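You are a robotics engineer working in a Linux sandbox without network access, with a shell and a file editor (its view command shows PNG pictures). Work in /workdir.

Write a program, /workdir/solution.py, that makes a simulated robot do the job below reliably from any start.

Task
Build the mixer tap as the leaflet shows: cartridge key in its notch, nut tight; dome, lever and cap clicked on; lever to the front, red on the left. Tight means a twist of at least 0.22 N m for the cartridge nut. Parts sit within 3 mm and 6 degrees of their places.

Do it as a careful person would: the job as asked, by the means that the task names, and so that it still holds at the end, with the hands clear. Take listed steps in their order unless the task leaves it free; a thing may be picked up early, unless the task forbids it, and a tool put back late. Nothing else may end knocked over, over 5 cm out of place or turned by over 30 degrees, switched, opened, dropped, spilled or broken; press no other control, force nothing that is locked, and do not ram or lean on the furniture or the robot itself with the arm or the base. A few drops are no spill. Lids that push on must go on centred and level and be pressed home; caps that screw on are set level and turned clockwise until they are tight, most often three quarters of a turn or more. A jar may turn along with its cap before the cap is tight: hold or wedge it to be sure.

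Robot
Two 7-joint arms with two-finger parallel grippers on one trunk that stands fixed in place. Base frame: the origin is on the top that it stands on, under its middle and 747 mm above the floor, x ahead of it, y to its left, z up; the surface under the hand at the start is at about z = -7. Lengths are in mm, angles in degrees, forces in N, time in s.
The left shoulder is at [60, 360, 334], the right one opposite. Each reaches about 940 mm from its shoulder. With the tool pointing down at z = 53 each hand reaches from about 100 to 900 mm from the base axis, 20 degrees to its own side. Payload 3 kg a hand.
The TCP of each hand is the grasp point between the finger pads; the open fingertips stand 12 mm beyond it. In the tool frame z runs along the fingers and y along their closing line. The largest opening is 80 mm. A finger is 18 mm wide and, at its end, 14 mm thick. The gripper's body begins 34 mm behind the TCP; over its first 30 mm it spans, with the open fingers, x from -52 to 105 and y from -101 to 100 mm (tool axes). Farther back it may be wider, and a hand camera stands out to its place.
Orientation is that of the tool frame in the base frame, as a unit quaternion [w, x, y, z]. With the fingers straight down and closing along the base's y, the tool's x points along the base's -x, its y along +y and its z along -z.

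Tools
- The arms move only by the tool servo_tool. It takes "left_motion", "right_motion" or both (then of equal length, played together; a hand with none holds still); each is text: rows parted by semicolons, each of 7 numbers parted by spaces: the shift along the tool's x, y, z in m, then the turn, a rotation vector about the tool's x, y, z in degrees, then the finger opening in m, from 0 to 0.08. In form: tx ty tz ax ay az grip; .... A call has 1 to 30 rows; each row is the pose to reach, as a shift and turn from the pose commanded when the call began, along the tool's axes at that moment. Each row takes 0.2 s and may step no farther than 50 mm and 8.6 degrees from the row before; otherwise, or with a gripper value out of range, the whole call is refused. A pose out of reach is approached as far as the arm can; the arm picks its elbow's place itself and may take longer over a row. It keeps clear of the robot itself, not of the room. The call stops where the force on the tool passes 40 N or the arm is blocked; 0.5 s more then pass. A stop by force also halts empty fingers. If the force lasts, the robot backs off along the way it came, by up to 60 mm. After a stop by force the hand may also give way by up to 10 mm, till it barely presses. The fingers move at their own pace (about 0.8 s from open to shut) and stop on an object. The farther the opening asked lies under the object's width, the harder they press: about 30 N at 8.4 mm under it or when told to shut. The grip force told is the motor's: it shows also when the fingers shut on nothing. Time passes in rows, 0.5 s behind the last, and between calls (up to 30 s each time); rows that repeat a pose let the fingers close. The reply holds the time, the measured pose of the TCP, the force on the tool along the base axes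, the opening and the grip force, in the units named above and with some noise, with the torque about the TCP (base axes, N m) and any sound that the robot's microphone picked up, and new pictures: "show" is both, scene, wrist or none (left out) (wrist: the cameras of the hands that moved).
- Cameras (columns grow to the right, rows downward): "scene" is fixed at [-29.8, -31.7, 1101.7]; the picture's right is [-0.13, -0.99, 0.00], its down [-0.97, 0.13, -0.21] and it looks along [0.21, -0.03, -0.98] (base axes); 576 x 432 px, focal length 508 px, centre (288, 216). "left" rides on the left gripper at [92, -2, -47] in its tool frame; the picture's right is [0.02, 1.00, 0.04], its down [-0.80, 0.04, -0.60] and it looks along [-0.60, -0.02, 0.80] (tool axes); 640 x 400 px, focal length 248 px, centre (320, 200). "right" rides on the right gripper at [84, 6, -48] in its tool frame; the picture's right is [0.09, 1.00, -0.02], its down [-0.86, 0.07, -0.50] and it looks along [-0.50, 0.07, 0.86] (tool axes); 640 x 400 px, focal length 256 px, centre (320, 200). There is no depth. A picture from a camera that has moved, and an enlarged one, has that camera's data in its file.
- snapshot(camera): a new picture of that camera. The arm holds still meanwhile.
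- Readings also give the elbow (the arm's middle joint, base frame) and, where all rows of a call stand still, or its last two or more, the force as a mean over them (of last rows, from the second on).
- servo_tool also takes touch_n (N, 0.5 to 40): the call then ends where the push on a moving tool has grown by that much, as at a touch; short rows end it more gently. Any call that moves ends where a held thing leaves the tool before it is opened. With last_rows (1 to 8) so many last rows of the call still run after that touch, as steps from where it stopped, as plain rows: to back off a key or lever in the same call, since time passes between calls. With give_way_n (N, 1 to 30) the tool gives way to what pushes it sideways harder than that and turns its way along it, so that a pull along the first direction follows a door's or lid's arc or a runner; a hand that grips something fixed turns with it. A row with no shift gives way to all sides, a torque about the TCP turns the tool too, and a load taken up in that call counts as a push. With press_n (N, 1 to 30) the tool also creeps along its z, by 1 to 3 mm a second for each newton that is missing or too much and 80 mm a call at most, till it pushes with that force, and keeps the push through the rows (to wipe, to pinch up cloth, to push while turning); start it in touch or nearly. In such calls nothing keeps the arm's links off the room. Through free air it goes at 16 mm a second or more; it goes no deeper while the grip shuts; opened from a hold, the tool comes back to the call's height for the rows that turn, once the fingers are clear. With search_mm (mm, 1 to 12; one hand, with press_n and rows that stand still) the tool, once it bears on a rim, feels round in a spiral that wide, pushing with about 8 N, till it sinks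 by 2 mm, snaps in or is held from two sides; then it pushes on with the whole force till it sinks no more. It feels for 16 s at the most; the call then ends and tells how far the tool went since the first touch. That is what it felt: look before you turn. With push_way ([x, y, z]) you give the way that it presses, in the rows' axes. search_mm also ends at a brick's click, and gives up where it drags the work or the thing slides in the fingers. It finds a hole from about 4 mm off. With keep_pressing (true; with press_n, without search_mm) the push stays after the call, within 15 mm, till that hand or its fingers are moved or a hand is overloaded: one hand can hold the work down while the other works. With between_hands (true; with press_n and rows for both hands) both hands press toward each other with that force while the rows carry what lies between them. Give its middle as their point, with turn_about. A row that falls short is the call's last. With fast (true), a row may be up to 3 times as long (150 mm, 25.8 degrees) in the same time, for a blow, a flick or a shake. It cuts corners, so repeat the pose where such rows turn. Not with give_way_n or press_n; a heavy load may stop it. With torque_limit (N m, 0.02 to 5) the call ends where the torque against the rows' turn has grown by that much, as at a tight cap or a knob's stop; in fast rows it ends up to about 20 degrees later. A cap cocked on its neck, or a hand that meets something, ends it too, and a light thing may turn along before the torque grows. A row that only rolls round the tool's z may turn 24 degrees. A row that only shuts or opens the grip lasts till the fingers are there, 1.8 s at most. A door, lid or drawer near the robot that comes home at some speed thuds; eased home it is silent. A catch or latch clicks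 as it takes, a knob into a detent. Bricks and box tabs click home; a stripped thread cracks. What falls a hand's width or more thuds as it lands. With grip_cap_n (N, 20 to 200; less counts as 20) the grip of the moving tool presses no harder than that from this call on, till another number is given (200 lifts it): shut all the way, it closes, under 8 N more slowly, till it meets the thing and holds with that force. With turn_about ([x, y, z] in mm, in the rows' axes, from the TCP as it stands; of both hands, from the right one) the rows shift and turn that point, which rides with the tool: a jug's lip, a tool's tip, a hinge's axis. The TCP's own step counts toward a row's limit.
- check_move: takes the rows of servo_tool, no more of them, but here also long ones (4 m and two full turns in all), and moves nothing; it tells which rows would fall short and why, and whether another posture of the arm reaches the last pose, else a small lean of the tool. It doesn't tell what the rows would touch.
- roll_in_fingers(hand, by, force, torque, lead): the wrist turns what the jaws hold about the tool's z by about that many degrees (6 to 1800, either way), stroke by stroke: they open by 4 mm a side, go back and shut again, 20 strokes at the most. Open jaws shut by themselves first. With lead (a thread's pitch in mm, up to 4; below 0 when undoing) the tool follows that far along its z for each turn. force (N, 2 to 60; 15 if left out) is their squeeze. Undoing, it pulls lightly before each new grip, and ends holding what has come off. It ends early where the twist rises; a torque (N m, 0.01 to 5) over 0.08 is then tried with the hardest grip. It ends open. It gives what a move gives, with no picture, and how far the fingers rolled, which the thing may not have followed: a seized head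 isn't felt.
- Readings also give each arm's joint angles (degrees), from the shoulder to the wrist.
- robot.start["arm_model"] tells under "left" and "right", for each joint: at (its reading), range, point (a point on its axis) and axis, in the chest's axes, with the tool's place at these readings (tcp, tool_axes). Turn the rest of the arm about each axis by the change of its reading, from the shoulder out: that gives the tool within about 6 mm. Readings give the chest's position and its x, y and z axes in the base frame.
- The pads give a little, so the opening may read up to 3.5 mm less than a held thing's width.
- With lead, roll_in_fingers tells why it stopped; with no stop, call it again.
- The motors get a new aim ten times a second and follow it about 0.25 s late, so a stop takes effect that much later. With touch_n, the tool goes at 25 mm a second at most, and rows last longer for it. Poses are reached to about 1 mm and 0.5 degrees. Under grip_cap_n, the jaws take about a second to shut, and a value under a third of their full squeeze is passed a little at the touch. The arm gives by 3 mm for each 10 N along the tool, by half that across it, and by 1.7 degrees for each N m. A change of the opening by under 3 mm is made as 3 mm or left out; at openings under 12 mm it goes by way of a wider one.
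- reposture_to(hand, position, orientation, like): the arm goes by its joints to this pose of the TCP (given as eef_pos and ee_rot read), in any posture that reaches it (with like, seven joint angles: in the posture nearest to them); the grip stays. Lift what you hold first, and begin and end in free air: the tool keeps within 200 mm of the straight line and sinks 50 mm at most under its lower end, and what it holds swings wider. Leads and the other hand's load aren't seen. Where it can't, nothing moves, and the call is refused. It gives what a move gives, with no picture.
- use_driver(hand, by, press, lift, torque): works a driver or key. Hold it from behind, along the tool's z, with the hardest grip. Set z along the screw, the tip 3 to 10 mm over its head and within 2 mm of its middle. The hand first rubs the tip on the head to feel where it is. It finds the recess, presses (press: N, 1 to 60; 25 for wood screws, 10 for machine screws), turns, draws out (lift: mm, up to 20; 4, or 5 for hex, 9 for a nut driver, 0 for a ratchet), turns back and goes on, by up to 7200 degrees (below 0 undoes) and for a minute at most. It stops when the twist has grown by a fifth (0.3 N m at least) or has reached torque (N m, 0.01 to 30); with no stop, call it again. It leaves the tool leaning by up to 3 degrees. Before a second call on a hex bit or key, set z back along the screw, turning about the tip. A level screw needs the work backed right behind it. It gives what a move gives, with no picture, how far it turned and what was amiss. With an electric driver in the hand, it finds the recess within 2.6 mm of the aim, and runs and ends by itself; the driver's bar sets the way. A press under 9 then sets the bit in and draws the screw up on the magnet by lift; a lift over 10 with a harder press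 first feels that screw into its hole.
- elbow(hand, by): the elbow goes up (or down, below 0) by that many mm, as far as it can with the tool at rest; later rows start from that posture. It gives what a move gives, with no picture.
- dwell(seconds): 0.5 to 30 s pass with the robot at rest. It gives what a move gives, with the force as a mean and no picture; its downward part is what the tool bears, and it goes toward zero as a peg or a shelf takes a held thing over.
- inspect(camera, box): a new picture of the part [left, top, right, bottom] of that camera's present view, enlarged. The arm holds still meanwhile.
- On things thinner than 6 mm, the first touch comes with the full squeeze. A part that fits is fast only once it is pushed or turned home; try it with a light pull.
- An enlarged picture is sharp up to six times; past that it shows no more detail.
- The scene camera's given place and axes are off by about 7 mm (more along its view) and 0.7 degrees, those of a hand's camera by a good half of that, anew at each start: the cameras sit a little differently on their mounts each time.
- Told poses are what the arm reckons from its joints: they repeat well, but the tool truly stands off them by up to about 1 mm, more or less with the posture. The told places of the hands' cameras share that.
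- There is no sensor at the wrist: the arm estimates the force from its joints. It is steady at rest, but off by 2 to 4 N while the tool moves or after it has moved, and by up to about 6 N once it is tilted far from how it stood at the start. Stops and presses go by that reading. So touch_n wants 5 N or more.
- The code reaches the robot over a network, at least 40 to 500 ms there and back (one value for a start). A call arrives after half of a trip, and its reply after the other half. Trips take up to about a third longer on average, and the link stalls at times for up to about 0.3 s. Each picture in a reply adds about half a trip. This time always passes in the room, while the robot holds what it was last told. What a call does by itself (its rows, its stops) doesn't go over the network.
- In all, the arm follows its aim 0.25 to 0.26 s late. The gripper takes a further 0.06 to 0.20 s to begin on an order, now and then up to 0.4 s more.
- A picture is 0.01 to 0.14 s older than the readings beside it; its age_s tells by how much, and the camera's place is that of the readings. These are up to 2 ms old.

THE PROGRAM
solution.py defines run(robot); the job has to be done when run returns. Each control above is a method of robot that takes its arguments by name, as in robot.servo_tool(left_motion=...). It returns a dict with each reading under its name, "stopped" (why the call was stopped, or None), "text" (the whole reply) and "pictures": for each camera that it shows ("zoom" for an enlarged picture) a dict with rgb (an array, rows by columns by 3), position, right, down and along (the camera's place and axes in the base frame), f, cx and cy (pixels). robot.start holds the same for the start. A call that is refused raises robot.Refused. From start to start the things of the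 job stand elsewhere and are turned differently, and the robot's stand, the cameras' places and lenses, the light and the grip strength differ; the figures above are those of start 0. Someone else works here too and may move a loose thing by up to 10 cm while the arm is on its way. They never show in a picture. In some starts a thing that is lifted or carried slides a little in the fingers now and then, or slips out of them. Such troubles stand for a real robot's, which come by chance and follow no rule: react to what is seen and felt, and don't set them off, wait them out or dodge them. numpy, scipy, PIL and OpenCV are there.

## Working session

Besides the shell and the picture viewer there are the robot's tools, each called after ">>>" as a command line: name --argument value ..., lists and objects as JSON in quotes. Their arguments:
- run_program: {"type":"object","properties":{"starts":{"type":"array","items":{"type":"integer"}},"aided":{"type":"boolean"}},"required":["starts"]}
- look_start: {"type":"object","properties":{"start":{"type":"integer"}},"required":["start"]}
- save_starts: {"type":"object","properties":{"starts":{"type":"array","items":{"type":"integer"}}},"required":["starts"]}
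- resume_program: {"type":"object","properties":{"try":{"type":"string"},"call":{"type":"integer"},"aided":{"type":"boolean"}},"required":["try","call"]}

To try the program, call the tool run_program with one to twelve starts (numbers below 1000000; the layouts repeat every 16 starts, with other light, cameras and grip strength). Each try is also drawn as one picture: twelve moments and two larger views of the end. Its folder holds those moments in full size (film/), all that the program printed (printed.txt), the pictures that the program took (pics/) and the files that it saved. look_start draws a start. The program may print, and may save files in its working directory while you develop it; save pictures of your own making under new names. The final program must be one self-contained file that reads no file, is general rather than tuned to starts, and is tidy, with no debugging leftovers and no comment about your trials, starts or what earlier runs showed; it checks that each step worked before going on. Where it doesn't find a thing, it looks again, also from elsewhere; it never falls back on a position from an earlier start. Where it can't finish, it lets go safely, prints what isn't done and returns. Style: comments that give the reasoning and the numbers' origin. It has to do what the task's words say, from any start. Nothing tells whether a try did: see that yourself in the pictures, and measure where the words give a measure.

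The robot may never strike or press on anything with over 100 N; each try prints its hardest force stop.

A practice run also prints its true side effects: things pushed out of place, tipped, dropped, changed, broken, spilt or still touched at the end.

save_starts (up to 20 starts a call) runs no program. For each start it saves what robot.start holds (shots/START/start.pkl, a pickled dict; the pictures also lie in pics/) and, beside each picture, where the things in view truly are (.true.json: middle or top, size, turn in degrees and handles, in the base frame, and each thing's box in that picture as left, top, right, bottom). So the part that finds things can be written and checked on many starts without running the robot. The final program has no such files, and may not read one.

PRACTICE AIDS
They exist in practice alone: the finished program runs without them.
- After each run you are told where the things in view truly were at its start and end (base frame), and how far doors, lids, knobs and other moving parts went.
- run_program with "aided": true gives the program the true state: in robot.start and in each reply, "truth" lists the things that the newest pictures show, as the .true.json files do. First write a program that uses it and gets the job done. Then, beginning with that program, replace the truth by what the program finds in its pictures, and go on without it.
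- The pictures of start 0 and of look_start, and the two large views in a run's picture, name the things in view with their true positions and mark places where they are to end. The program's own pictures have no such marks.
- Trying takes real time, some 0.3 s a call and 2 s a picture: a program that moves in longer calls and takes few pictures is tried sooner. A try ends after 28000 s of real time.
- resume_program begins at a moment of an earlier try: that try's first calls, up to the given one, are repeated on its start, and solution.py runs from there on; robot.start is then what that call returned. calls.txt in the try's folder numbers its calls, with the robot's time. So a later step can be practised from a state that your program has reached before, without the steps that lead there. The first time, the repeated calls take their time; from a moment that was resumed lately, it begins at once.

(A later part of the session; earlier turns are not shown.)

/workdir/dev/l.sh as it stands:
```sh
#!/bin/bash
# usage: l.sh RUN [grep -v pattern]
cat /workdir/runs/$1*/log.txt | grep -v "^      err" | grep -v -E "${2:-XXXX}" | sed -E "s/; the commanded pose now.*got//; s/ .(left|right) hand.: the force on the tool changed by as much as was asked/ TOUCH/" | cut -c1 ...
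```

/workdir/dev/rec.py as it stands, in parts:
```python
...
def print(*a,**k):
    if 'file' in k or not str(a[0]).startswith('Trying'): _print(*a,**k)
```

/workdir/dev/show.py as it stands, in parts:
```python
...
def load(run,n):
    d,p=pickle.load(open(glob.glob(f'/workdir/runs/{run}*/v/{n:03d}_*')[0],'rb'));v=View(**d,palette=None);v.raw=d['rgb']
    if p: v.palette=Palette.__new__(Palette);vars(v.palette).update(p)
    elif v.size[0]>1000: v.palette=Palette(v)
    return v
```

```bash
cd /workdir && cat src/5_arm.py src/6_bench.py
```

```text
# --------------------------------------------------------------------------------------------
# The arms
# --------------------------------------------------------------------------------------------

DOWN = turn(y=180)  # fingers down, with the camera on the robot's side of them
WIDE = 80.0         # the largest opening
NARROW = 14.0       # an opening at which the fingers hide little from a distant view
STICTION = np.diag([0.6] * 3 + [0.2] * 3) ** 2  # the variance of a hand's pose about its aim
OUT_OF_REACH = 'out of reach'


def hand_yaw(pose):
    """How far the closing line of the fingers is turned from that of DOWN."""
    return heading(pose[:3, 1]) - 90.0


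def blend(a, b, part):
    return placed(a @ turn(*part * rotation_vector(inverse(a) @ b)),
                  a[:3, 3] + part * (b[:3, 3] - a[:3, 3]))


def apart(a, b):
    """How different two poses are; a degree counts as a millimetre."""
    step = inverse(a) @ b
    return float(np.linalg.norm([*step[:3, 3], *rotation_vector(step)]))


def told_camera(picture):
    camera = shift(*picture['position'])
    camera[:3, :3] = Rotation.from_matrix(
        np.c_[picture['right'], picture['down'], picture['along']]).as_matrix()
    return camera


def rows_text(start, poses, opening):
    rows, last = [], np.zeros(3)
    for pose in poses:
        step = inverse(start) @ pose
        vector = rotation_vector(step)
        # Past half a turn the vector has to grow on, or the wrist would go round the other way.
        last = min(vector, vector - 360 * unit(vector), key=lambda v: np.linalg.norm(v - last))
        rows.append(' '.join(f'{value:.5f}' for value in (*step[:3, 3] / 1000, *last, opening / 1000)))
    return ';'.join(rows)


class Arm:
    """One arm with its gripper and its camera."""

    def __init__(self, robot, side):
        self.robot, self.side = robot, side
        self.sign = 1 if side == 'left' else -1
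        self.shoulder = np.add(robot.start['chest position'],
                               robot.start['arm_model'][side]['point'][1])
        self.opening = WIDE
        self.palette = None
        self.clicked = False  # whether a catch was heard to take, and not to let go again
        self.load = []  # points on the underside of what it carries, in the tool frame
        self.read(robot.start)
        self.aim, self.doubt = self.pose, 0.1 * STICTION
        picture = robot.start['pictures'][side]
        self.focal, self.frame = picture['f'], np.array(picture['rgb'].shape[1::-1])
        self.mount = self.told_mount = inverse(self.pose) @ told_camera(picture)
        self.hand = hand_points(self.mount)

    def read(self, reply):
        self.reply = reply
        w, *xyz = reply[self.side + '_ee_rot']
        self.pose = shift(*reply[self.side + '_eef_pos'])
        self.pose[:3, :3] = Rotation.from_quat([*xyz, w]).as_matrix()
        self.width = reply[self.side + '_gripper_width']
        self.force = np.array(reply[self.side + '_wrist_force'])
        self.joints = np.array(reply[self.side + '_joint angles'])
        for sound in re.findall('snap|pop', str(reply.get('heard'))):
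            self.clicked = sound == 'snap'

    def servo(self, poses, **options):
        """Plays poses as rows. Returns why they were not all played, or None."""
        options[self.side + '_motion'] = rows_text(self.aim, poses, self.opening)
        self.read(self.robot.servo_tool(**options))
        stopped = self.reply['stopped']
        if 'out of reach' in self.reply['text']:
            self.forget_aim()
            return stopped or (OUT_OF_REACH if apart(self.pose, poses[-1]) > 3 else None)
        if not stopped:
            self.track_aim(poses[-1])
        elif "row's line" in stopped:  # a touch, after which the hand may give way a little
            passed = [blend(a, b, part) for a, b in zip([self.aim, *poses], poses)
                      for part in np.linspace(0, 1, 21)]
            self.aim = min(passed, key=lambda pose: apart(pose, self.pose))
            self.doubt += STICTION
        if apart(self.aim, self.pose) > 15 or (stopped and "row's line" not in stopped):
            self.forget_aim()
        return stopped

    # Rows count from the pose commanded, which the readings don't tell. It is tracked row by
    # row, and a Kalman filter wears down what doubt a stop has left about it.

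    def forget_aim(self):
        self.aim, self.doubt = self.pose, 4 * STICTION

    def track_aim(self, aim):
        carry = np.eye(6)
        carry[:3, 3:] = np.radians(np.cross(np.eye(3), (aim - self.aim)[:3, 3])).T
        self.aim, self.doubt = aim, carry @ self.doubt @ carry.T

    def correct_aim(self):
        """In free air the hand comes as near to its aim as its joints' friction allows."""
        off = np.r_[(self.pose - self.aim)[:3, 3], rotation_vector(self.pose @ inverse(self.aim))]
        self.doubt += np.diag(np.maximum(off ** 2 - 5 * STICTION.diagonal(), 0))
        gain = self.doubt @ np.linalg.inv(self.doubt + STICTION)
        step = gain @ off
        self.aim = placed(turn(*step[3:]) @ self.aim, self.aim[:3, 3] + step[:3])
        self.doubt -= gain @ self.doubt

    def go(self, *targets, pace=40.0, back_out=True, **options):
        """Moves through the targets in straight lines, by `pace` mm a row. Returns why it
        stopped early, or None."""
        poses = []
        for a, b in zip((self.aim, *targets), targets):
            step = inverse(a) @ b
            count = int(max(np.linalg.norm(step[:3, 3]) / pace,
                            np.linalg.norm(rotation_vector(step)) / 8.3)) + 1
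            poses += [blend(a, b, (k + 1) / count) for k in range(count)]
        most = 30 if pace < 10 else 20  # rows to a call; 20 long ones make under half a turn
        for rows in np.array_split(poses, -(-len(poses) // most)):
            start = self.aim
            stopped = self.servo(list(rows), **options)
            if stopped == OUT_OF_REACH and back_out:  # the way in is the one sure way out
                self.go(*rows[-2::-1], start, pace=pace, back_out=False)
            if stopped:
                return stopped
        return None

    def move(self, *targets, **options):
        """Like `go`, for moves that should meet nothing."""
        far = apart(self.aim, targets[-1]) > 3
        stopped = self.go(*targets, **options)
        if stopped:
            raise Trouble(f'the {self.side} hand was held up ({stopped.split(";")[0]})')
        if far:
            self.correct_aim()

    def push(self, target, force, pace=1.5):
        """Goes down to a target or till it pushes with that force, and eases off again."""
        self.go(target, pace=pace, touch_n=force)
        sunk = self.pose[2, 3] - self.aim[2, 3]
        if sunk > 1.5:
            self.go(raised(self.aim, sunk))

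    def set_opening(self, opening):
        self.opening = float(np.clip(opening, 0, WIDE))
        self.servo([self.aim] * 3)

    def roll(self, by, **options):
        """Turns what lies between the fingers, with the hardest squeeze: under a lighter one
        the pads slide round unnoticed. Returns whether the twist stopped it."""
        self.read(self.robot.roll_in_fingers(hand=self.side, by=by, force=30, **options))
        self.opening = min(self.width, WIDE)
        self.forget_aim()
        return 'twist' in (self.reply['stopped'] or '')

    def take_posture(self, like):
        self.read(self.robot.reposture_to(
            hand=self.side, position=self.reply[self.side + '_eef_pos'],
            orientation=self.reply[self.side + '_ee_rot'], like=like))
        self.forget_aim()

    def bearing(self, point):
        return heading(point - self.shoulder)

    def twist(self, pose):
        """The angle of the last joint at a pose, counted from the middle of its range."""
        return wrap(self.sign * (hand_yaw(pose) - self.bearing(apply(pose, (0, 0, -207)))) + 45)

    def strain(self, pose):
        """From 0 for an easy pose to 1 at the end of the wrist's turn or of the elbow's range.
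        The wrist's centre lies 207 mm behind the TCP and 88 mm toward the shoulder."""
        out = apply(pose, (0, 0, -207)) - self.shoulder
        stretch = np.hypot(np.linalg.norm(out[:2]) - 88, out[2])
        return max(ramp(abs(self.twist(pose)), 120, 160), ramp(stretch, 270, 205), ramp(stretch, 660, 725))

    def arc(self, a, b, turning=(0.0, 1.0), front=420.0, spacing=1.0):
        """Poses that swing round the shoulder from a to b, but not needlessly far ahead, where
        the leaflet stands. The wrist turns the way it can, during the given part of the swing."""
        ends = np.array([(np.linalg.norm((pose[:3, 3] - self.shoulder)[:2]),
                          self.bearing(pose[:3, 3]), pose[2, 3]) for pose in (a, b)])
        swing = ends[1, 1] - ends[0, 1]
        rough = self.sign * (self.twist(b) - self.twist(a))
        twist = rough + wrap(hand_yaw(b) - hand_yaw(a) - swing - rough)
        count = max((abs(swing) + abs(twist) / np.ptp(turning)) / 8, gap(a, b) / 24)
        poses = []
        for part in np.linspace(0, 1, int(count / spacing) + 2):
            radius, bearing, z = ends[0] + part * (ends[1] - ends[0])
            position = apply(turn(z=bearing), (radius, 0, 0)) + (*self.shoulder[:2], z)
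            limits = [end[0, 3] - gap(end, shift(*position)) for end in (a, b)]
            position[0] = min(position[0], max(front, *limits))
            turned = ramp(part, *turning)
            poses.append(placed(turn(z=part * swing + turned * twist)
                                @ blend(a, turn(z=-swing - twist) @ b, turned), position))
        return poses

    def reaches(self, poses):
        """Whether the arm says that it can follow these poses from where it is."""
        rows = {self.side + '_motion': rows_text(self.aim, poses, self.opening)}
        try:
            return 'fall short' not in self.robot.check_move(**rows)['text']
        except self.robot.Refused:
            return False

    def view_of(self, picture, rgb=None, factor=1):
        self.pose = told_camera(picture) @ inverse(self.told_mount)
        return View(picture['rgb'] if rgb is None else rgb, factor * picture['f'],
                    (factor * picture['cx'], factor * picture['cy']),
                    self.pose @ self.mount, self.pose, self.width, self.palette)

    def enlarge(self, corner, size):
        box = [int(round(value)) for value in (*corner, *(corner + size))]
        return self.robot.inspect(camera=self.side, box=box)['pictures']['zoom']

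    def look(self, point, radius):
        """An enlarged view of a ball round a point."""
        local = apply(inverse(self.pose @ self.mount), point)
        distance = np.linalg.norm(local)
        part = np.clip(2 * radius * self.focal * distance / local[2] ** 2 / self.frame[1], 0.2, 1)
        size = self.frame * round(part * 40) / 40  # whole pixels, in the frame's own proportions
        middle = self.frame / 2 + self.focal * local[:2] / local[2]
        return self.view_of(self.enlarge(np.clip(middle - size / 2, 0, self.frame - size).round(), size))

    def overview(self):
        """The whole view at twice the resolution, from four enlarged quarters. Each has an
        exposure of its own, which is matched to that of the plain picture."""
        plain = self.robot.snapshot(camera=self.side)['pictures'][self.side]
        rgb = cv2.resize(plain['rgb'], None, fx=2, fy=2).astype(np.float32)
        width, height = self.frame
        for u, v in itertools.product((0, width), (0, height)):
            quarter = rgb[v:v + height, u:u + width]
            sharp = self.enlarge(np.array([u, v]) / 2, self.frame / 2)['rgb']
            quarter[:] = sharp * np.median(quarter / np.maximum(sharp, 1), axis=(0, 1))
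        return self.view_of(plain, rgb, 2)

    def calibrate(self):
        """The camera's told place is several mm off. The pads show where it truly is against
        the grasp point, which is all that matters for gripping and fitting."""
        views, self.mount = [], self.told_mount
        for opening, sides in ((WIDE, [-1, 1]), (NARROW, [0])):
            self.set_opening(opening)
            for side in sides:
                view = self.look(apply(self.pose, (0, 45 * side, 2)), 21)
                views.append(view.moved(inverse(view.tool)))
        pads, share = match(views, Pads, [np.eye(4)], (12, 10, 15), (20, 20, 20, 2, 2, 2), step=1.2)
        if share < 0.7:
            raise Trouble(f'the {self.side} camera does not show the finger pads')
        self.mount = inverse(pads) @ self.mount
        self.hand = hand_points(self.mount)


# --------------------------------------------------------------------------------------------
# The bench: what stands where, and how the hands get about on it
# --------------------------------------------------------------------------------------------

# How much a sighting counts. Plain metal circles are easily seen on other parts, too.
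TRUST = dict(cartridge=2.0, stop=2.0, cap=2.0, ring=2.0, lever=1.7, spout=1.15, nut=1.0, dome=1.0)
LOOKOUTS = [(290, 170, 500), (330, 330, 480), (230, 150, 470)]  # the left camera's; used in turn
TWISTS = (-100, 0, 100)  # the wrist's turns from which the body is measured
REST_POSTURE = [-29, -35, -34, 136, -19, 75, 18]  # from this the elbow arrives on top at the tap
ROOM_COST = [np.inf, 70, 30, 12, 4, 0]  # by Terrain.room, in units of one degree of tilt
HEADROOM = 85.0  # over the top; no loose thing but the leaflet stands as high


def effort(arm, pose, fingers, terrain, lift):
    """How hard it is to get down to a pose from `lift` over it; infinite if it can't be done."""
    strain = max(arm.strain(raised(pose, z)) for z in (0, lift / 2, lift))
    return np.inf if strain >= 1 else 40 * strain ** 2 + ROOM_COST[terrain.room(pose, fingers, arm.hand)]


@dataclass
class Way:
    """One of the ways to do something: the poses that an arm has to get to, one after another."""
    cost: float
    arm: Arm
    poses: list

    def resembles(self, other, within):
        return (self.arm is other.arm and len(self.poses) >= len(other.poses)
                and all(apart(a, b) < within for a, b in zip(self.poses, other.poses)))


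class Bench:
    def __init__(self, robot):
        self.arms = [Arm(robot, 'left'), Arm(robot, 'right')]
        self.table, self.scale = -5.0, 0.98  # first guesses, until the body has been measured
        self.ground = np.maximum(robot_heights(), 300 * (COARSE.xy[..., 0] > 400))
        self.body = self.base = None
        self.loose, self.fitted = [], []
        self.mistaken = []  # sightings that a close look did not bear out
        self.refused = []   # ways that an arm can't go
        self.unlucky = []   # ways that ended in trouble
        self.chosen = None  # the way last chosen
        self.rims = {}      # the middle of the body's rim as each arm reckons it, by TWISTS
        self.lookouts = itertools.cycle(LOOKOUTS)

    def model(self, kind, **options):
        return Model(kind, self.scale, **options)

    def things(self):
        return [thing for thing in (self.base, self.body, *self.loose, *self.fitted) if thing]

    def terrain(self, coreless=(), without=(), also=()):
        things = [thing for thing in (*self.things(), *also) if thing not in without]
        layers = [self.ground] + [thing.heights(thing not in coreless) for thing in things]
        return Terrain(layers, self.table - 3)  # fingertips may come right down to the top

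    def top(self):
        """The z of the top of the tap as it stands."""
        return max(thing.top() for thing in (self.body, *self.fitted))

    def trued(self, arm, pose):
        """A pose at the tap, corrected for this arm's own small errors."""
        rim = [np.interp(arm.twist(pose), TWISTS, values) for values in self.rims[arm].T]
        return shift(*rim - self.body.pose[:3, 3]) @ pose

    # ---- Getting about

    def routes(self, arm, target):
        """Ways to a spot over a target that keep hand and load well off everything, best first."""
        terrain = self.terrain()
        points = np.vstack([arm.hand, finger_points(max(arm.width, arm.opening)), *arm.load])
        routes = []
        for turning, front in itertools.product(((0, 1), (0.5, 1), (0, 0.5)), (420, 380, 330)):
            poses, needs = arm.arc(arm.aim, target, turning, front), []
            for pose in poses:
                at = apply(pose, points)
                needs.append(pose[2, 3] + max(terrain.overlap(at, 15) + 15,
                                              self.table + HEADROOM - at[:, 2].min(), 0))
            needs = maximum_filter1d(needs, 3)
            heights = np.minimum(np.maximum.accumulate(needs),
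                                 np.maximum.accumulate(needs[::-1])[::-1])
            poses = [raised(pose, z - pose[2, 3]) for pose, z in zip(poses, heights)]
            strain = max(map(arm.strain, poses))
            routes.append((heights.mean() + 0.3 * len(poses) + 40 * strain ** 2, poses))
        return [poses for _, poses in sorted(routes, key=lambda route: route[0])]

    def open_route(self, arm, poses):
        """A route to the first of some poses from which the arm gets on to the rest, or None."""
        onward = [pose for a, b in zip(poses, poses[1:]) for pose in arm.arc(a, b, spacing=5)[1:]]
        for route in self.routes(arm, poses[0])[:2 if onward else 6]:
            if arm.reaches([*route[:-1:len(route) // 12 + 1], route[-1], poses[0], *onward]):
                return route
        return None

    def easiest(self, ways, what):
        """The cheapest way that its arm says it can go."""
        def cost(way):
            return way.cost + 20 * sum(way.resembles(other, 25) for other in self.unlucky)

        for way in sorted((way for way in ways if way.cost < np.inf), key=cost):
            if any(way.resembles(other, 6) for other in self.refused):
                continue
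            arm, self.chosen = way.arm, way
            for other in self.arms:
                if other is not arm:
                    self.park(other)
            if self.open_route(arm, way.poses):
                return way
            # It may only be the arm's present posture that is in the way.
            if not arm.load and self.park(arm) and self.open_route(arm, way.poses):
                return way
            self.refused.append(way)
        self.refused.clear()  # they get another chance at the next try
        raise Trouble(f'no hand gets at the {what}')

    def travel(self, arm, target):
        first, *rest = self.open_route(arm, [target]) or self.routes(arm, target)[0]
        # The arm cuts corners, so it waits a row at both ends of the level part. Under the
        # headroom it feels its way, as something may have been put there meanwhile.
        safe = raised(target, max(self.table + HEADROOM + TIP - target[2, 3], 0))
        arm.move(first, first, *rest, rest[-1], safe, pace=30)
        if apart(safe, target) > 0.5:
            arm.move(target, pace=5, touch_n=10)

    def park(self, arm):
        """Takes an arm out of the way. Returns whether it had to move."""
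        rest = shift(200, 735 * arm.sign, 400) @ turn(z=70 * arm.sign) @ DOWN
        if gap(arm.pose, rest) < 20:
            return False
        self.travel(arm, rest)
        if abs(arm.joints - REST_POSTURE).max() > 30:  # the elbow creeps round over time
            arm.take_posture(REST_POSTURE)
        return True

    # ---- Looking about

    def go_aloft(self):
        """Brings both cameras high over the top, looking straight down."""
        x, y, z = next(self.lookouts)
        for arm in self.arms:
            if arm.pose[2, 3] < 370:
                self.travel(arm, shift(420, 300 * arm.sign, 400) @ DOWN)
        for arm in self.arms:
            arm.opening = NARROW
            tool = DOWN @ turn(y=35) @ shift(*-arm.mount[:3, 3])
            self.travel(arm, shift(x, y * arm.sign, z) @ tool)

    def overviews(self):
        views = [arm.overview() for arm in self.arms]
        for arm, view in zip(self.arms, views):
            arm.palette = view.palette = Palette(view)
        return views

    def survey(self, views, wanted):
        """Looks for the wanted kinds of parts, and maps all else that stands about."""
        walls = wall_heights(views, self.table)
        allowed = (walls == 0) & (robot_heights() < 20)
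        if not self.rims:
            self.find_tap(views, allowed)
        allowed &= distance_from(self.body.heights() > FREE) > 12
        found, wanted, self.loose = [], list(wanted), []
        for kind in dict.fromkeys(wanted):
            # A spot is given up only once two close looks have failed on it.
            doubts = sum(COARSE.near(t.pose, 12) for t in self.mistaken if t.kind == kind)
            found += [(TRUST[kind] * merit, thing) for merit, thing in
                      sightings(views, self.model(kind), self.table, allowed & (doubts < 2))]
        for merit, thing in sorted(found, key=lambda sighting: -sighting[0]):
            taken = any(gap(thing.pose, other.pose) < 0.8 * (thing.model.radius + other.model.radius)
                        for other in self.loose)
            if merit > 0.25 and thing.kind in wanted and not taken:
                wanted.remove(thing.kind)
                self.loose.append(thing)
        known = np.any([thing.heights() > FREE for thing in self.things()], axis=0)
        self.ground = ground_heights(views, self.table, walls, known)
        for thing in self.loose:  # a single view tells heights poorly
            floor = self.table + BOARD * (self.ground[COARSE.index(thing.pose[:3, 3])] > FREE)
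            thing.pose[2, 3] = max(thing.pose[2, 3], floor + thing.model.height)

    def find_tap(self, views, allowed):
        model, base = self.model('body'), self.model('base')
        merit, body = max(sightings(views, model, self.table, allowed),
                          key=lambda sighting: sighting[0], default=(0, None))
        if merit < 0.15:
            raise Trouble("the tap's body is not in sight")
        foot = raised(body.pose, base.height - model.height)[:3, 3]
        guess, _ = best_turn(views, base, [posed(foot, yaw) for yaw in range(-90, 90, 2)])
        guess, _ = refine(views, base, guess, (2, 2, 2, 0, 0, 5), (4, 3, 2))
        self.base, self.body = Thing(base, guess), body
        self.table = body.pose[2, 3] - model.height

    def rim_ways(self, arm, twist):
        """Ways to look at the body's rim. An arm that stands near it has to lean its hand."""
        middle = self.body.pose[:3, 3]
        terrain, fingers = self.terrain(), finger_points(WIDE)
        for tilt, height in itertools.product((0, -10, 10, -20, 20), range(45, 200, 15)):
            pose = (shift(*middle) @ turn(z=arm.bearing(middle)) @ shift(z=height) @ turn(y=tilt)
                    @ turn(z=arm.sign * (twist - 45)) @ DOWN)
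            yield Way(2 * effort(arm, pose, fingers, terrain, 0) + abs(tilt) + height / 3, arm, [pose])

    def measure_tap(self, arm):
        """The body's rim and notch as this arm reckons them, from three sides."""
        views, arm.opening = [], WIDE
        for twist in TWISTS:
            self.travel(arm, *self.easiest(self.rim_ways(arm, twist), 'tap').poses)
            views.append(arm.look(raised(self.body.pose, -8)[:3, 3], 32))
        if not self.rims:
            self.scale = self.measure_scale(views)
        model = self.model('body', round_only=True)
        pose, share = match(views, model, [self.body.pose], (4, 4, 6), (5, 5, 5, 0, 0, 0))
        if share < 0.4:
            raise Trouble("the tap's rim does not show clearly")
        self.rims[arm] = np.array([refine([view], model, pose, (2, 2, 0, 0, 0, 0))[0][:3, 3]
                                   for view in views])
        model, base = self.model('body'), self.model('base')
        pose, _ = best_turn(views, model, [posed(pose[:3, 3], yaw) for yaw in range(0, 360, 2)])
        self.body = Thing(model, refine(views, model, pose, (1, 1, 1, 0, 0, 10))[0])
        self.table = pose[2, 3] - model.height
        self.base = Thing(base, placed(self.base.pose, (*pose[:2, 3], self.table + base.height)))

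    def measure_scale(self, views):
        def fit(scale, guess, span):
            model = Model('body', scale, round_only=True)
            return match(views, model, [guess], span, (5, 5, 5, 0, 0, 0), keep=1)

        rough = {scale: fit(scale, self.body.pose, (4, 4, 6)) for scale in np.arange(0.9, 1.07, 0.015)}
        scale = max(rough, key=lambda scale: rough[scale][1])
        scales = scale + np.linspace(-0.024, 0.024, 17)
        shares = np.array([fit(other, rough[scale][0], (0, 0, 0))[1] for other in scales])
        return float(np.average(scales, weights=ramp(shares, shares.max() - 0.1, shares.max())))

    def locate(self, views, thing):
        """Measures a loose part closely. Returns whether its edges and its colour were found."""
        model, core = thing.model, self.model(thing.kind, round_only=True)
        upright = posed(thing.pose[:3, 3], heading(thing.pose[:3, 0]), 10 * (thing.kind == 'spout'))
        fits = []
        for middle, tilts, span, step in ((thing.pose, (-4, 0, 4), (5, 5, 7), 1.2),
                                          (upright, [0], (16, 16, 22), 1.8),
                                          (upright, range(-16, 17, 4), (5, 5, 7), 1.2)):
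            guesses = [middle @ turn(y=y) @ turn(x) for x in tilts for y in tilts]
            fits.append(match(views, core, guesses, span, (*span, 5, 5, 0), step, keep=8))
            if fits[-1][1] > 0.7:
                break
        pose, share = max(fits, key=lambda fit: fit[1])
        if model.shape.marks:
            pose, _ = best_turn(views, model, [pose @ turn(z=yaw) for yaw in range(0, 360, 2)])
            pose, _ = refine(views, model, pose, (2, 2, 2, 2, 2, 20))
        if share < SEEN or (model.colour_fit(views[0], pose, model.shape.colours[:1]) or 0) < 0.33:
            return False
        thing.pose = pose
        return True
```

```bash
cd /workdir && ls runs/032_start2* | head -30; ls shots/2 shots/2/pics; cat shots/2/pics/*scene.true.json | python3 -c "
import json,sys
d=json.load(sys.stdin)
for t in (d if isinstance(d,list) else d.get('things',d)): print(t)
" | cut -c1-220; W=150 dev/l.sh 032_start2 "^ #|   view|FIND" | tail -20
```

```text
calls.txt
film
film.png
log.txt
pics
printed.txt
solution.py
state_0.pkl
state_1.pkl
state_2.pkl
state_3.pkl
state_4.pkl
state_5.pkl
state_6.pkl
state_7.pkl
state_8.pkl
state_r.pkl
v
shots/2:
pics
start.pkl

shots/2/pics:
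000_left.json
000_left.png
000_left.true.json
000_right.json
000_right.png
000_right.true.json
000_scene.json
000_scene.png
000_scene.true.json
{'name': 'glide ring', 'centre': [144.0, 197.0, 12.0], 'size': [49.0, 49.0, 6.0], 'yaw': 117.0, 'tilt': 0, 'foot_top_z': [9.0, 14.0], 'box': [220, 274, 241, 295]}
{'name': 'swivel spout', 'centre': [380.0, 102.0, 14.0], 'size': [49.0, 152.0, 58.0], 'yaw': 28.0, 'tilt': 13, 'foot_top_z': [-32.0, 59.0], 'box': [202, 159, 245, 211]}
{'name': 'glide ring', 'centre': [168.0, 128.0, 12.0], 'size': [49.0, 49.0, 6.0], 'yaw': 119.0, 'tilt': 0, 'foot_top_z': [9.0, 14.0], 'box': [242, 252, 263, 273]}
{'name': 'mixer cartridge', 'centre': [198.0, -442.0, 22.0], 'size': [33.0, 36.0, 62.0], 'yaw': 63.0, 'tilt': 0, 'foot_top_z': [-9.0, 53.0], 'box': [437, 145, 454, 161]}
{'name': 'heat stop ring', 'centre': [190.0, 58.0, 13.0], 'size': [31.0, 31.0, 8.0], 'yaw': 44.0, 'tilt': 0, 'foot_top_z': [9.0, 16.0], 'box': [268, 235, 281, 248]}
{'name': 'cartridge nut', 'centre': [269.0, -197.0, 0.0], 'size': [45.0, 45.0, 17.0], 'yaw': -160.0, 'tilt': 0, 'foot_top_z': [-9.0, 9.0], 'box': [340, 163, 359, 181]}
{'name': 'dome cover', 'centre': [443.0, -161.0, 5.0], 'size': [51.0, 51.0, 27.0], 'yaw': 159.0, 'tilt': 0, 'foot_top_z': [-9.0, 18.0], 'box': [296, 112, 316, 133]}
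{'name': 'mixer lever', 'centre': [387.0, -352.0, 8.0], 'size': [44.0, 107.0, 32.0], 'yaw': 52.0, 'tilt': 0, 'foot_top_z': [-9.0, 24.0], 'box': [368, 89, 386, 130]}
{'name': 'red and blue index cap', 'centre': [278.0, -61.0, -2.0], 'size': [17.0, 17.0, 12.0], 'yaw': 20.0, 'tilt': 0, 'foot_top_z': [-9.0, 4.0], 'box': [298, 188, 304, 196]}
{'name': 'leaflet', 'centre': [624.0, 17.0, 124.0], 'size': [420.0, 193.0, 265.0], 'yaw': -83.0, 'tilt': 0, 'foot_top_z': [-9.0, 257.0], 'box': [125, 0, 301, 163]}
{'name': 'tap grease carton', 'centre': [661.0, 508.0, 11.0], 'size': [99.0, 40.0, 40.0], 'yaw': -129.0, 'tilt': 0, 'foot_top_z': [-9.0, 31.0]}
STATE 7 call 333
LOCATE lever v47 [363.2 -333.6 18.3|y-37.5 l0.0] -> [362.4 -334.0 19.0|y-37.8 l0.5] 0.54
PLAN left 3 [362.4 -334.0 9.9|y142.2 l0.5] rel [0.0 -0.0 -9.0|y-180.0 l0.0] 
HOLD lever v48 [1.2 0.2 0.1] [ 0.5  0.  -0.6] 0.71 w 43.5
HOLD lever v49 [-0.2 -0.   0.1] [-0.  -0.1 -0.1] 0.76 w 43.5
JIGGLE lever 0.8 H 58.6 [-0.52 -0.63]
LOWER lever True [-0.6 -0.4 -4.1] H 51.8 
LOWER lever True [-0.9 -0.5  0.3] H 47.8 
GAUGE lever v50 [ 0.2 -0.2  1.3] l0.6 y-1.5 0.73
PRESS True
GAUGE lever v51 [-0.1  0.1  0.1] l0.5 y0.1 0.77
STATE 8 call 370
TROUBLE no hand gets at the red and blue cap
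TROUBLE the red and blue cap is not in sight
TROUBLE no hand gets at the red and blue cap
TROUBLE no hand gets at the red and blue cap
TROUBLE no hand gets at the red and blue cap
TROUBLE no hand gets at the red and blue cap
TROUBLE no hand gets at the red and blue cap
TROUBLE no hand gets at the red and blue cap
```

```bash
cd /workdir && cat src/3_vision.py; cat dev/rec.py
```

```text
# --------------------------------------------------------------------------------------------
# Pictures, and matching shapes to them
# --------------------------------------------------------------------------------------------

SEEN = 0.5  # the share of a shape's edges that has to be found; chance gives 0.2 to 0.4


def ramp(value, low, high):
    return np.clip((value - low) / (high - low), 0.0, 1.0)


def sample(image, pixels):
    """An image's values between its pixels; zero outside of it."""
    flat = pixels.reshape(-1, 2).astype(np.float32)
    table = np.resize(flat, (-(-len(flat) // 512), 512, 2))  # remap wants short rows
    values = cv2.remap(image, table, None, cv2.INTER_LINEAR).reshape(table.size // 2, -1)
    return values[:len(flat)].reshape(*pixels.shape[:-1], values.shape[1])


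def slopes_of(image):
    return [cv2.Sobel(image, -1, *order, scale=1 / 8) for order in ((1, 0), (0, 1))]


def chroma(rgb):
    """Red and blue against green, as logarithms: shade and exposure hardly change them."""
    return np.log((rgb[..., ::2] + 8.0) / (rgb[..., 1:2] + 8.0))


class View:
    """A picture from a hand's camera, with the poses of the camera and of the fingers."""

    def __init__(self, rgb, focal, centre, camera, tool, opening, palette):
        self.image = cv2.GaussianBlur(rgb.astype(np.float32), (0, 0), 0.9)
        self.size = np.array(rgb.shape[1::-1])
        self.focal, self.centre = focal, np.array(centre) - 0.5
        self.camera, self.eye = camera, camera[:3, 3]
        self.tool, self.opening, self.palette = tool, opening, palette
        self.slopes = slopes_of(self.image)
        self.kept = {}

    def grain(self, blur):
        if blur not in self.kept:
            self.kept[blur] = grain(*self.slopes, blur)
        return self.kept[blur]

    def painted(self, name):
        """How well each pixel has that colour, from 0 to 1."""
        if name not in self.kept:
            self.kept[name] = (255 * self.palette.rate(name, self.image)).astype(np.uint8)
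        return self.kept[name] / np.float32(255)

    def moved(self, motion):
        """Takes the view into another frame."""
        self.camera, self.tool = motion @ self.camera, motion @ self.tool
        self.eye = self.camera[:3, 3]
        return self

    def project(self, points):
        local = (points - self.eye) @ self.camera[:3, :3]
        return self.centre + self.focal * local[..., :2] / np.maximum(local[..., 2:], 1.0)

    def pixel_size(self, point):
        return max((point - self.eye) @ self.camera[:3, 2], 1.0) / self.focal

    def on_level(self, points, z):
        """Where the lines of sight through these points meet a level plane."""
        rays = points - self.eye
        return self.eye + rays * (z - self.eye[2]) / rays[..., 2:]

    def trace(self, points, tangents):
        """The pixels of points on edges, and the normals of the edges there."""
        pixels = self.project(points)
        along = unit(self.project(points + 0.01 * tangents) - pixels)
        return pixels, along[..., ::-1] * (1, -1)

    def covers(self, points):
        pixels = self.project(points)
        return np.all((pixels > 3) & (pixels < self.size - 4), axis=-1)

    def shows(self, points):
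        """Which points lie in the picture and not behind a finger."""
        inside = self.covers(points)
        local, eye = apply(inverse(self.tool), points), apply(inverse(self.tool), self.eye)
        for x in (-9.5, -5.0, 0.0, 5.0, 9.5):
            part = (x - eye[0]) / (local[..., :1] - eye[0] + 1e-9)
            crossing = eye + part * (local - eye)
            y, z = abs(crossing[..., 1]) - self.opening / 2, crossing[..., 2]
            slant = np.clip(-0.65 * (z + 6), 0, 12)  # above the pad the finger bends outward
            finger = np.where(z > -6.3, (y > -1) & (y < 15), (y > 6.5) & (y < 17 + slant))
            inside &= ~(finger & (z < TIP + 1) & (part[..., 0] > 0) & (part[..., 0] < 1.01))
        return inside

    def clear(self):
        """The pixels that look past the fingers."""
        pixels = np.mgrid[1.5:self.size[0]:4, 1.5:self.size[1]:4].T
        rays = np.dstack([(pixels - self.centre) / self.focal, np.ones(pixels.shape[:2])])
        return cv2.resize(self.shows(apply(self.camera, 500 * rays)).astype(np.float32), self.size)

    def colour(self, name, points):
        """How well the colours at these points fit a name, from 0 to 1."""
        return self.palette.rate(name, sample(self.image, self.project(points)))


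class Palette:
    """Names for colours under one camera's cast."""

    def __init__(self, view):
        """Takes white from the fingers' light sides, and the top's green from the bulk of it."""
        sides = np.array([(9, side * (view.opening / 2 + 12), z)
                          for side in (1, -1) for z in range(-4, 8)])
        white = sample(view.image, view.project(apply(view.tool, sides)))
        self.white = np.median(chroma(white), axis=0)
        top = np.mgrid[150:450:10, -400:400:10, 0:1].reshape(3, -1).T
        top = sample(view.image, view.project(top[view.shows(top)]))
        self.green = np.median(chroma(top), axis=0) - self.white
        self.brightness = np.median(top[:, 1])

    def rate(self, name, rgb):
        """How well colours fit a name, from 0 to 1."""
        tint = chroma(rgb) - self.white
        red, blue = np.moveaxis(tint, -1, 0)
        # The top's green deepens in shadows. No part is green, save where chrome mirrors it.
        depth = np.clip(tint @ self.green / (self.green @ self.green), 0.9, 2.0)
        off = np.linalg.norm(tint - depth[..., None] * self.green, axis=-1) / depth
        other = ramp(off / np.linalg.norm(self.green), 0.3, 0.6)
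        light = rgb[..., 1] / self.brightness
        warm = ramp(red - blue, 0.12, 0.3) * ramp(red + blue, 0.3, 0.1)  # brass, copper, wood
        return {
            'green': lambda: 1 - other,
            'other': lambda: other,
            'warm': lambda: warm,
            'ground': lambda: np.maximum(1 - other, warm),
            'lit': lambda: np.maximum(1 - other, warm) * ramp(light, 0.5, 0.8),
            'grey': lambda: other * ramp(np.hypot(red, blue), 0.32, 0.2),
            'white': lambda: other * ramp(np.hypot(red, blue), 0.22, 0.12) * ramp(light, 0.55, 0.85),
            'red': lambda: ramp(red, 0.08, 0.3) * ramp(red + blue, 0.03, 0.2),
            'blue': lambda: ramp(blue, 0.03, 0.15) * ramp(red, 0.1, -0.05),
            # Glare leaves little of a colour, but it still tells the redder from the bluer.
            'reddish': lambda: 0.5 + 0.5 * np.tanh((red - blue) / 0.1),
            'bluish': lambda: 0.5 - 0.5 * np.tanh((red - blue) / 0.1),
        }[name]()


def grain(slope_x, slope_y, blur, floor=2.5):
    """The direction of the edges at each pixel as (cos, sin) of twice its angle, so that light
    to dark and dark to light count alike. Slopes under the floor are taken for noise."""
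    xx, yy, xy = (np.einsum('ijk,ijk->ij', a, b) for a, b in
                  ((slope_x, slope_x), (slope_y, slope_y), (slope_x, slope_y)))
    power = xx + yy
    # Dividing by the strongest slope nearby keeps strong edges as narrow as weak ones.
    norm = cv2.dilate(power, np.ones((5, 5), np.uint8)) + np.float32(3 * floor ** 2)
    field_ = np.dstack([(xx - yy) / norm, 2 * xy / norm])
    return cv2.GaussianBlur(field_, (0, 0), blur) * np.float32(np.hypot(1.0, blur / 0.8))


def doubled(normals):
    x, y = normals[..., 0], normals[..., 1]
    return np.stack([x * x - y * y, 2 * x * y], axis=-1)


def along_lines(lines, spacing):
    """Points and tangents along straight edges."""
    points, tangents = [np.zeros((0, 3))], [np.zeros((0, 3))]
    for a, b in lines:
        count = int(np.clip(np.linalg.norm(np.subtract(b, a)) / spacing, 4, 24))
        points.append(between(a, b, count))
        tangents.append(np.tile(unit(np.subtract(b, a)), (count, 1)))
    return np.vstack(points), np.vstack(tangents)


class Model:
    """A shape at the kit's scale. `screens` are (model, pose) of things that may hide it."""

    def __init__(self, kind, scale, screens=(), round_only=False):
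        self.kind, self.shape, self.scale = kind, SHAPES[kind], scale
        self.screens, self.round_only = screens, round_only
        self.height = scale * self.shape.height
        self.radius = scale * max(solid[1] for solid in self.shape.solids)
        self.reach = max([self.radius] + [scale * (ball[0] + r) for ball, r in self.shape.limb])

    def world(self, pose, points):
        return apply(pose, self.scale * np.asarray(points, float))

    def hides(self, pose, eye, points):
        local, eye = (apply(inverse(pose), p) / self.scale for p in (points, eye))
        steps = np.r_[0:12:1.0, 12:70:2.0]
        way = local[:, None] + unit(eye - local)[:, None] * steps[:, None]
        radius, z = np.hypot(way[..., 0], way[..., 1]), way[..., 2]
        hidden = np.zeros(len(points), bool)
        for inner, outer, bottom, top in self.shape.solids:
            hidden |= np.any((radius > inner + 0.4 * (inner > 0)) & (radius < outer - 0.2)
                             & (z > bottom + 0.1) & (z < top - 0.5), axis=1)
        return hidden

    def visible(self, view, pose, points):
        seen = view.shows(points)
        for model, at in [(self, pose), *self.screens]:
            seen &= ~model.hides(at, view.eye, points)
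        return seen

    def straight_edges(self, view, pose):
        """Points and tangents, in the shape's frame, of its lines and of its rods' outlines."""
        eye = apply(inverse(pose), view.eye) / self.scale
        lines = [] if self.round_only else list(self.shape.lines)
        for a, b, radius in self.shape.rods:
            if not (self.round_only and a[0]):
                aside = radius * unit(np.cross(np.subtract(b, a), eye - a))
                lines += [(a + aside, b + aside), (a - aside, b - aside)]
        return along_lines(lines, 1.5)

    def edges(self, view, pose):
        """Points and tangents of the edges that this view shows."""
        points, tangents = ([part] for part in self.straight_edges(view, pose))
        for radius, z in self.shape.circles:
            points.append(around(radius, z, 60))
            tangents.append(around(1.0, 0.0, 60, 90, 450))
        points = self.world(pose, np.vstack(points))
        seen = self.visible(view, pose, points)
        return points[seen], np.vstack(tangents)[seen] @ pose[:3, :3].T

    def colour_fit(self, view, pose, patches):
        """How well the patches that show have their colours; None if none shows."""
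        rates = []
        for name, points in patches:
            points = self.world(pose, points)
            seen = self.visible(view, pose, points)
            if seen.any():
                rates.append(view.colour(name, points[seen]).mean())
        return float(np.prod(0.2 + 0.8 * np.array(rates))) if rates else None


class Pads:
    """The two finger pads as a model, with the tool frame for its own."""

    @staticmethod
    def edges(view, pose):
        out = np.array([0, view.opening / 2, 0])
        points, tangents = along_lines(mirrored(*[(a + out, b + out) for a, b in PAD_EDGES]), 0.6)
        points = apply(pose, points)
        seen = view.covers(points)
        return points[seen], tangents[seen] @ pose[:3, :3].T


def nearest_edges(view, pixels, normals, reach):
    """For each pixel, the offset along its normal to the likeliest edge, and if there is one."""
    offsets = np.linspace(-reach - 1, reach + 1, 2 * int(np.ceil(2 * reach)) + 5)
    way = pixels[:, None] + offsets[:, None] * normals[:, None]
    slope_x, slope_y = (sample(slope, way) for slope in view.slopes)
    nx, ny = normals[:, None, :1], normals[:, None, 1:]
    across = np.linalg.norm(slope_x * nx + slope_y * ny, axis=-1)
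    along = np.linalg.norm(slope_x * ny - slope_y * nx, axis=-1)[:, 1:-1]
    before, here, after = across[:, :-2], across[:, 1:-1], across[:, 2:]
    peaks = (here > before) & (here >= after) & (here > 2.5) & (here > 2 * along)
    merit = peaks * np.sqrt(np.minimum(here, 16)) * np.exp(-(offsets[1:-1] / reach) ** 2)
    best = np.arange(len(pixels)), merit.argmax(axis=1)
    bend = np.minimum(before[best] - 2 * here[best] + after[best], -1e-6)
    finer = np.clip(0.5 * (before[best] - after[best]) / bend, -1, 1) * (offsets[1] - offsets[0])
    return offsets[1:-1][best[1]] + finer, peaks[best] * ramp(here[best], 2.0, 6.0)


def refine(views, model, pose, slack, reaches=(1.4, 0.9, 0.5, 0.35, 0.35), anchor=None,
           axes=np.eye(3)):
    """Moves a model's edges onto the pictures' edges by robust least squares.

    `slack` is how far the pose may be off the anchor, along and about the given axes.
    Returns the pose and the share of the model's edges that were found in place.
    """
    anchor = pose if anchor is None else anchor
    hold = 1 / np.maximum(slack, 1e-3) ** 2
    share = 0.0
    for reach in reaches:
        off = np.r_[(pose - anchor)[:3, 3] @ axes, rotation_vector(pose @ inverse(anchor)) @ axes]
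        matrix, vector = np.diag(hold), -hold * off
        found, count = 0.0, 0
        for view in views:
            points, tangents = model.edges(view, pose)
            if not len(points):
                continue
            size = view.pixel_size(pose[:3, 3])
            pixels, normals = view.trace(points, tangents)
            offsets, trust = nearest_edges(view, pixels, normals, max(reach / size, 1.5))
            motions = [axis + 0 * points for axis in axes.T]
            motions += [np.radians(np.cross(axis, points - pose[:3, 3])) for axis in axes.T]
            slopes = np.stack([np.sum((view.project(points + 0.01 * m) - pixels) * normals, 1)
                               for m in motions], axis=1) * 100
            # Neighbouring points err alike, so each counts as if it were good to 0.4 mm only.
            weights = trust / (1 + (offsets / max(0.4 * reach / size, 0.7)) ** 2) * (size / 0.4) ** 2
            matrix += slopes.T @ (slopes * weights[:, None])
            vector += slopes.T @ (offsets * weights)
            found += np.sum(trust * (abs(offsets) < max(0.25 / size, 0.8)))
            count += len(points)
        step = axes @ np.linalg.solve(matrix, vector).reshape(2, 3).T
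        pose = placed(turn(*step[:, 1]) @ pose, pose[:3, 3] + step[:, 0])
        share = found / max(count, 40)
    return pose, share


def agreement(view, points, tangents, shifts, tolerance):
    """For each shift of some edges, the share of them that runs along edges of the picture."""
    if not len(points):
        return np.zeros(len(shifts))
    blur = np.clip(tolerance / view.pixel_size(points[0]), 0.7, 11)
    seen = sample(view.grain(1.4 ** round(np.log(blur) / np.log(1.4))),
                  view.project(points + shifts[:, None]))
    agree = np.einsum('ijk,jk->ij', seen, doubled(view.trace(points, tangents)[1]))
    return np.minimum(agree, 1.0).sum(axis=1) / max(len(points), 20)


def match(views, model, guesses, span, slack, step=0.8, keep=4, axes=np.eye(3)):
    """The best fit of a model near any of the guessed poses; `span` is how far to look along
    the axes. Returns what `refine` returns."""
    grids = [np.arange(-(s // step), s // step + 1) * step for s in span]
    shifts = np.stack(np.meshgrid(*grids), -1).reshape(-1, 3) @ axes.T
    scores = np.array([sum(agreement(view, *(part[::2] for part in model.edges(view, guess)),
                                     shifts, step / 2) for view in views) for guess in guesses])
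    fits = []
    for _ in range(keep):
        i, j = np.unravel_index(scores.argmax(), scores.shape)
        start = placed(guesses[i], guesses[i][:3, 3] + shifts[j])
        fits.append(refine(views, model, start, slack, anchor=guesses[i], axes=axes))
        scores[i, np.linalg.norm(shifts - shifts[j], axis=1) < 2.5] = -np.inf
    return max(fits, key=lambda fit: fit[1])


def best_turn(views, model, guesses):
    """The guess at which a part's one-sided feature fits best, and how well, from 0 to 1."""
    def merit(pose):
        rates = []
        for view in views:
            colour = model.colour_fit(view, pose, model.shape.marks)
            points, tangents = model.straight_edges(view, pose)
            points = model.world(pose, points)
            seen = model.visible(view, pose, points)
            edges = agreement(view, points[seen], tangents[seen] @ pose[:3, :3].T,
                              np.zeros((1, 3)), 0.02 * model.reach)[0]
            if colour is not None or seen.any():
                rates.append(edges if colour is None else (colour + edges) / 2)
        return np.mean(rates) if rates else 0.0
    return max(((pose, merit(pose)) for pose in guesses), key=lambda fit: fit[1])


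import pickle,os,sys
np.set_printoptions(suppress=True,precision=2,linewidth=200)
def log(*a):
    with open('log.txt','a') as f: print(*a,file=f)
def P(p): return '[%.1f %.1f %.1f|y%.1f l%.1f]'%(*p[:3,3],heading(p[:3,0]) if p[2,2]>0 else wrap(hand_yaw(p)),min(lean(p),180-lean(p)))
_n=[0];_view_of=Arm.view_of
def view_of(self,picture,rgb=None,factor=1):
    v=_view_of(self,picture,rgb,factor);_n[0]+=1;v.n=_n[0];os.makedirs('v',exist_ok=True)
    raw=np.clip(picture['rgb'] if rgb is None else rgb,0,255).astype(np.uint8)
    who=sys._getframe(2).f_code.co_name
    pickle.dump((dict(rgb=raw,focal=v.focal,centre=v.centre+.5,camera=v.camera,tool=v.tool,opening=v.opening),self.palette and vars(self.palette)),open(f'v/{v.n:03d}_{self.side}_{who}.pkl','wb'))
    log('   view',v.n,who);return v
Arm.view_of=view_of
class Spy:
    def __init__(s,r): s.r=r;s.start=r.start;s.Refused=r.Refused;s.n=0
    def __getattr__(s,name):
        def call(**k):
            s.n+=1;r=getattr(s.r,name)(**k)
            if name not in('inspect','snapshot'):
                side=k.get('hand') or ('left' if 'left_motion' in k else 'right');rows=k.get(side+'_motion','').count(';')+1
                extra=' | '.join(l for l in r['text'].split('\n') if l and 'joints allow' not in l and not l.startswith(('left_','right_','chest','time')))
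                st=''
                if side+'_eef_pos' in r: st='%s w%.1f F%s T%s q%s'%(r[side+'_eef_pos'],r[side+'_gripper_width'],np.round(r[side+'_wrist_force']).astype(int).tolist(),np.round(r[side+'_wrist_torque'],2).tolist(),np.round(r[side+'_joint angles']).astype(int).tolist())
                log(' #%d'%s.n,name.replace('servo_tool','s'),side[0],rows,{a:b for a,b in k.items() if 'motion' not in a} or '',st.replace(', ',','),extra[:400])
            return r
        return call

def dump(job,name):
    T=lambda t:t and (t.kind,t.pose)
    st={k:vars(job)[k] for k in('table','scale','ground','fast','stale')}
    arms=[{k:(vars(v) if k=='palette' else v) for k,v in vars(a).items() if k not in('robot','reply')} for a in job.arms]
    pickle.dump((st,arms,[job.rims.get(a) for a in job.arms],[T(t) for t in job.loose],[T(t) for t in job.fitted],T(job.body),T(job.base),job.arms[0].robot.n),open(f'state_{name}.pkl','wb'))
    log('STATE',name,'call',job.arms[0].robot.n)
def undump(robot,run,name):
    import glob
    st,arms,rims,loose,fitted,body,base,n=pickle.load(open(glob.glob(f'/workdir/runs/{run}*/state_{name}.pkl')[0],'rb'))
    job=Job.__new__(Job);vars(job).update(st,arms=[],mistaken=[],lookouts=itertools.cycle(LOOKOUTS[1:]+LOOKOUTS[:1]),held=None,refused=[],unlucky=[],chosen=None,to_do=STEPS[len(fitted):])
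    if robot: robot=Spy(robot);robot.n=n;job.troubles=(Trouble,robot.Refused);r=robot.dwell(seconds=.5)
    for d in arms:
        a=Arm.__new__(Arm);vars(a).update(d);a.robot=robot;a.load=[];a.hand=hand_points(a.mount);a.clicked=False;a.palette=Palette.__new__(Palette);vars(a.palette).update(d['palette']);job.arms.append(a)
        if robot:
            a.read(r)
            if apart(a.aim,a.pose)>2.5: a.forget_aim()
    T=lambda t:Thing(job.model(t[0]),t[1])
    job.rims=dict(zip(job.arms,rims));job.loose=[T(t) for t in loose];job.fitted=[T(t) for t in fitted];job.body=T(body);job.base=T(base);return job
def wrapm(cls,name):
    old=getattr(cls,name)
    def deco(f): setattr(cls,name,lambda self,*a,**k:f(lambda:old(self,*a,**k),self,*a,**k))
    return deco
_match=match;_sh=[]
def match(*a,**k):
    r=_match(*a,**k);_sh.append(round(r[1],2));_sh[:-6]=[];_fit[0]=r[0];return r
_fit=[None]
@wrapm(Bench,'survey')
def _(f,s,v,w):
    f()
    for t in s.loose: log('  FIND',t.kind,P(t.pose))
@wrapm(Arm,'servo')
def _(f,s,*a,**k): r=f();log('      err',(s.pose-s.aim)[:3,3],rotation_vector(s.pose@inverse(s.aim)));return r
@wrapm(Bench,'measure_tap')
def _(f,s,a): f();log('TAP %.3f'%s.scale,s.rims[a].ravel(),P(s.body.pose),'back %.1f'%heading(s.base.pose[:3,0]),_sh[-1])
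@wrapm(Bench,'locate')
def _(f,s,v,t): _sh.clear();p=t.pose;r=f();log('LOCATE',t.kind,'v%d'%v[-1].n,P(p),'->',P(t.pose),max(_sh),r or 'LOST');return r
@wrapm(Bench,'easiest')
def _(f,s,w,what):
    n=len(s.refused)
    try: return f()
    finally:
        if len(s.refused)>n: log('REFUSED',what,len(s.refused)-n)
@wrapm(Job,'approach')
def _(f,s,st,th): p=f();log('PLAN',p.arm.side,round(p.cost),P(p.thing.pose@p.grip),'rel',P(p.grip),'ASIDE' if p.goal is None else '');return p
@wrapm(Job,'check_hold')
def _(f,s,p):
    g=p.grip
    try: return f()
    finally: d=inverse(p.arm.pose)@_fit[0]@g;log('HOLD',p.step.kind,'v%d'%_n[0],d[:3,3].round(1),rotation_vector(d).round(1),_sh[-1],'w',p.arm.width)
def H(s): p=s.held;return 'H %.1f'%(((p.arm.pose@inverse(p.grip))[2,3]-s.body.pose[2,3])/s.scale)
@wrapm(Job,'lower')
def _(f,s,h,*a): r=f();p=s.held;log('LOWER',p.step.kind,r,(p.arm.pose-s.over_seat(h))[:3,3].round(1),H(s),'CLICK' if p.arm.clicked else '');return r
@wrapm(Job,'jiggle')
def _(f,s,size): p=s.held;log('JIGGLE',p.step.kind,size,H(s),(p.arm.pose-s.over_seat(0))[:2,3]);f()
@wrapm(Job,'gauge')
def _(f,s,st):
    _sh.clear();r=f();p=s.pending.pose;t=s.seated(st);log('GAUGE',t.kind,'v%d'%_n[0],r and '%s l%.1f y%.1f'%((p-t.pose)[:3,3].round(1),lean(p),wrap(heading(p[:3,0])-heading(t.pose[:3,0]))),*_sh);return r
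for _name in ('press','screw'):
    @wrapm(Job,_name)
    def _(f,s,a,_name=_name): r=f();log(_name.upper(),r);return r
@wrapm(Job,'set_down')
def _(f,s): t=f();log('SETDOWN',t.kind,P(t.pose));return t
@wrapm(Job,'fit')
def _(f,s,step):
    k=9-len(s.to_do)
    if not os.path.exists(f'state_{k}.pkl'): dump(s,k)
    f()
@wrapm(Job,'make_room')
def _(f,s):
    if not os.path.exists('state_r.pkl'): dump(s,'r')
    f()
@wrapm(Job,'free_hands')
def _(f,s): log('TROUBLE',str(sys.exc_info()[1])[:200]);f()
_Job_init=Job.__init__
Job.__init__=lambda s,robot:_Job_init(s,Spy(robot))

_print=print
def print(*a,**k):
    if 'file' in k or not str(a[0]).startswith('Trying'): _print(*a,**k)
```

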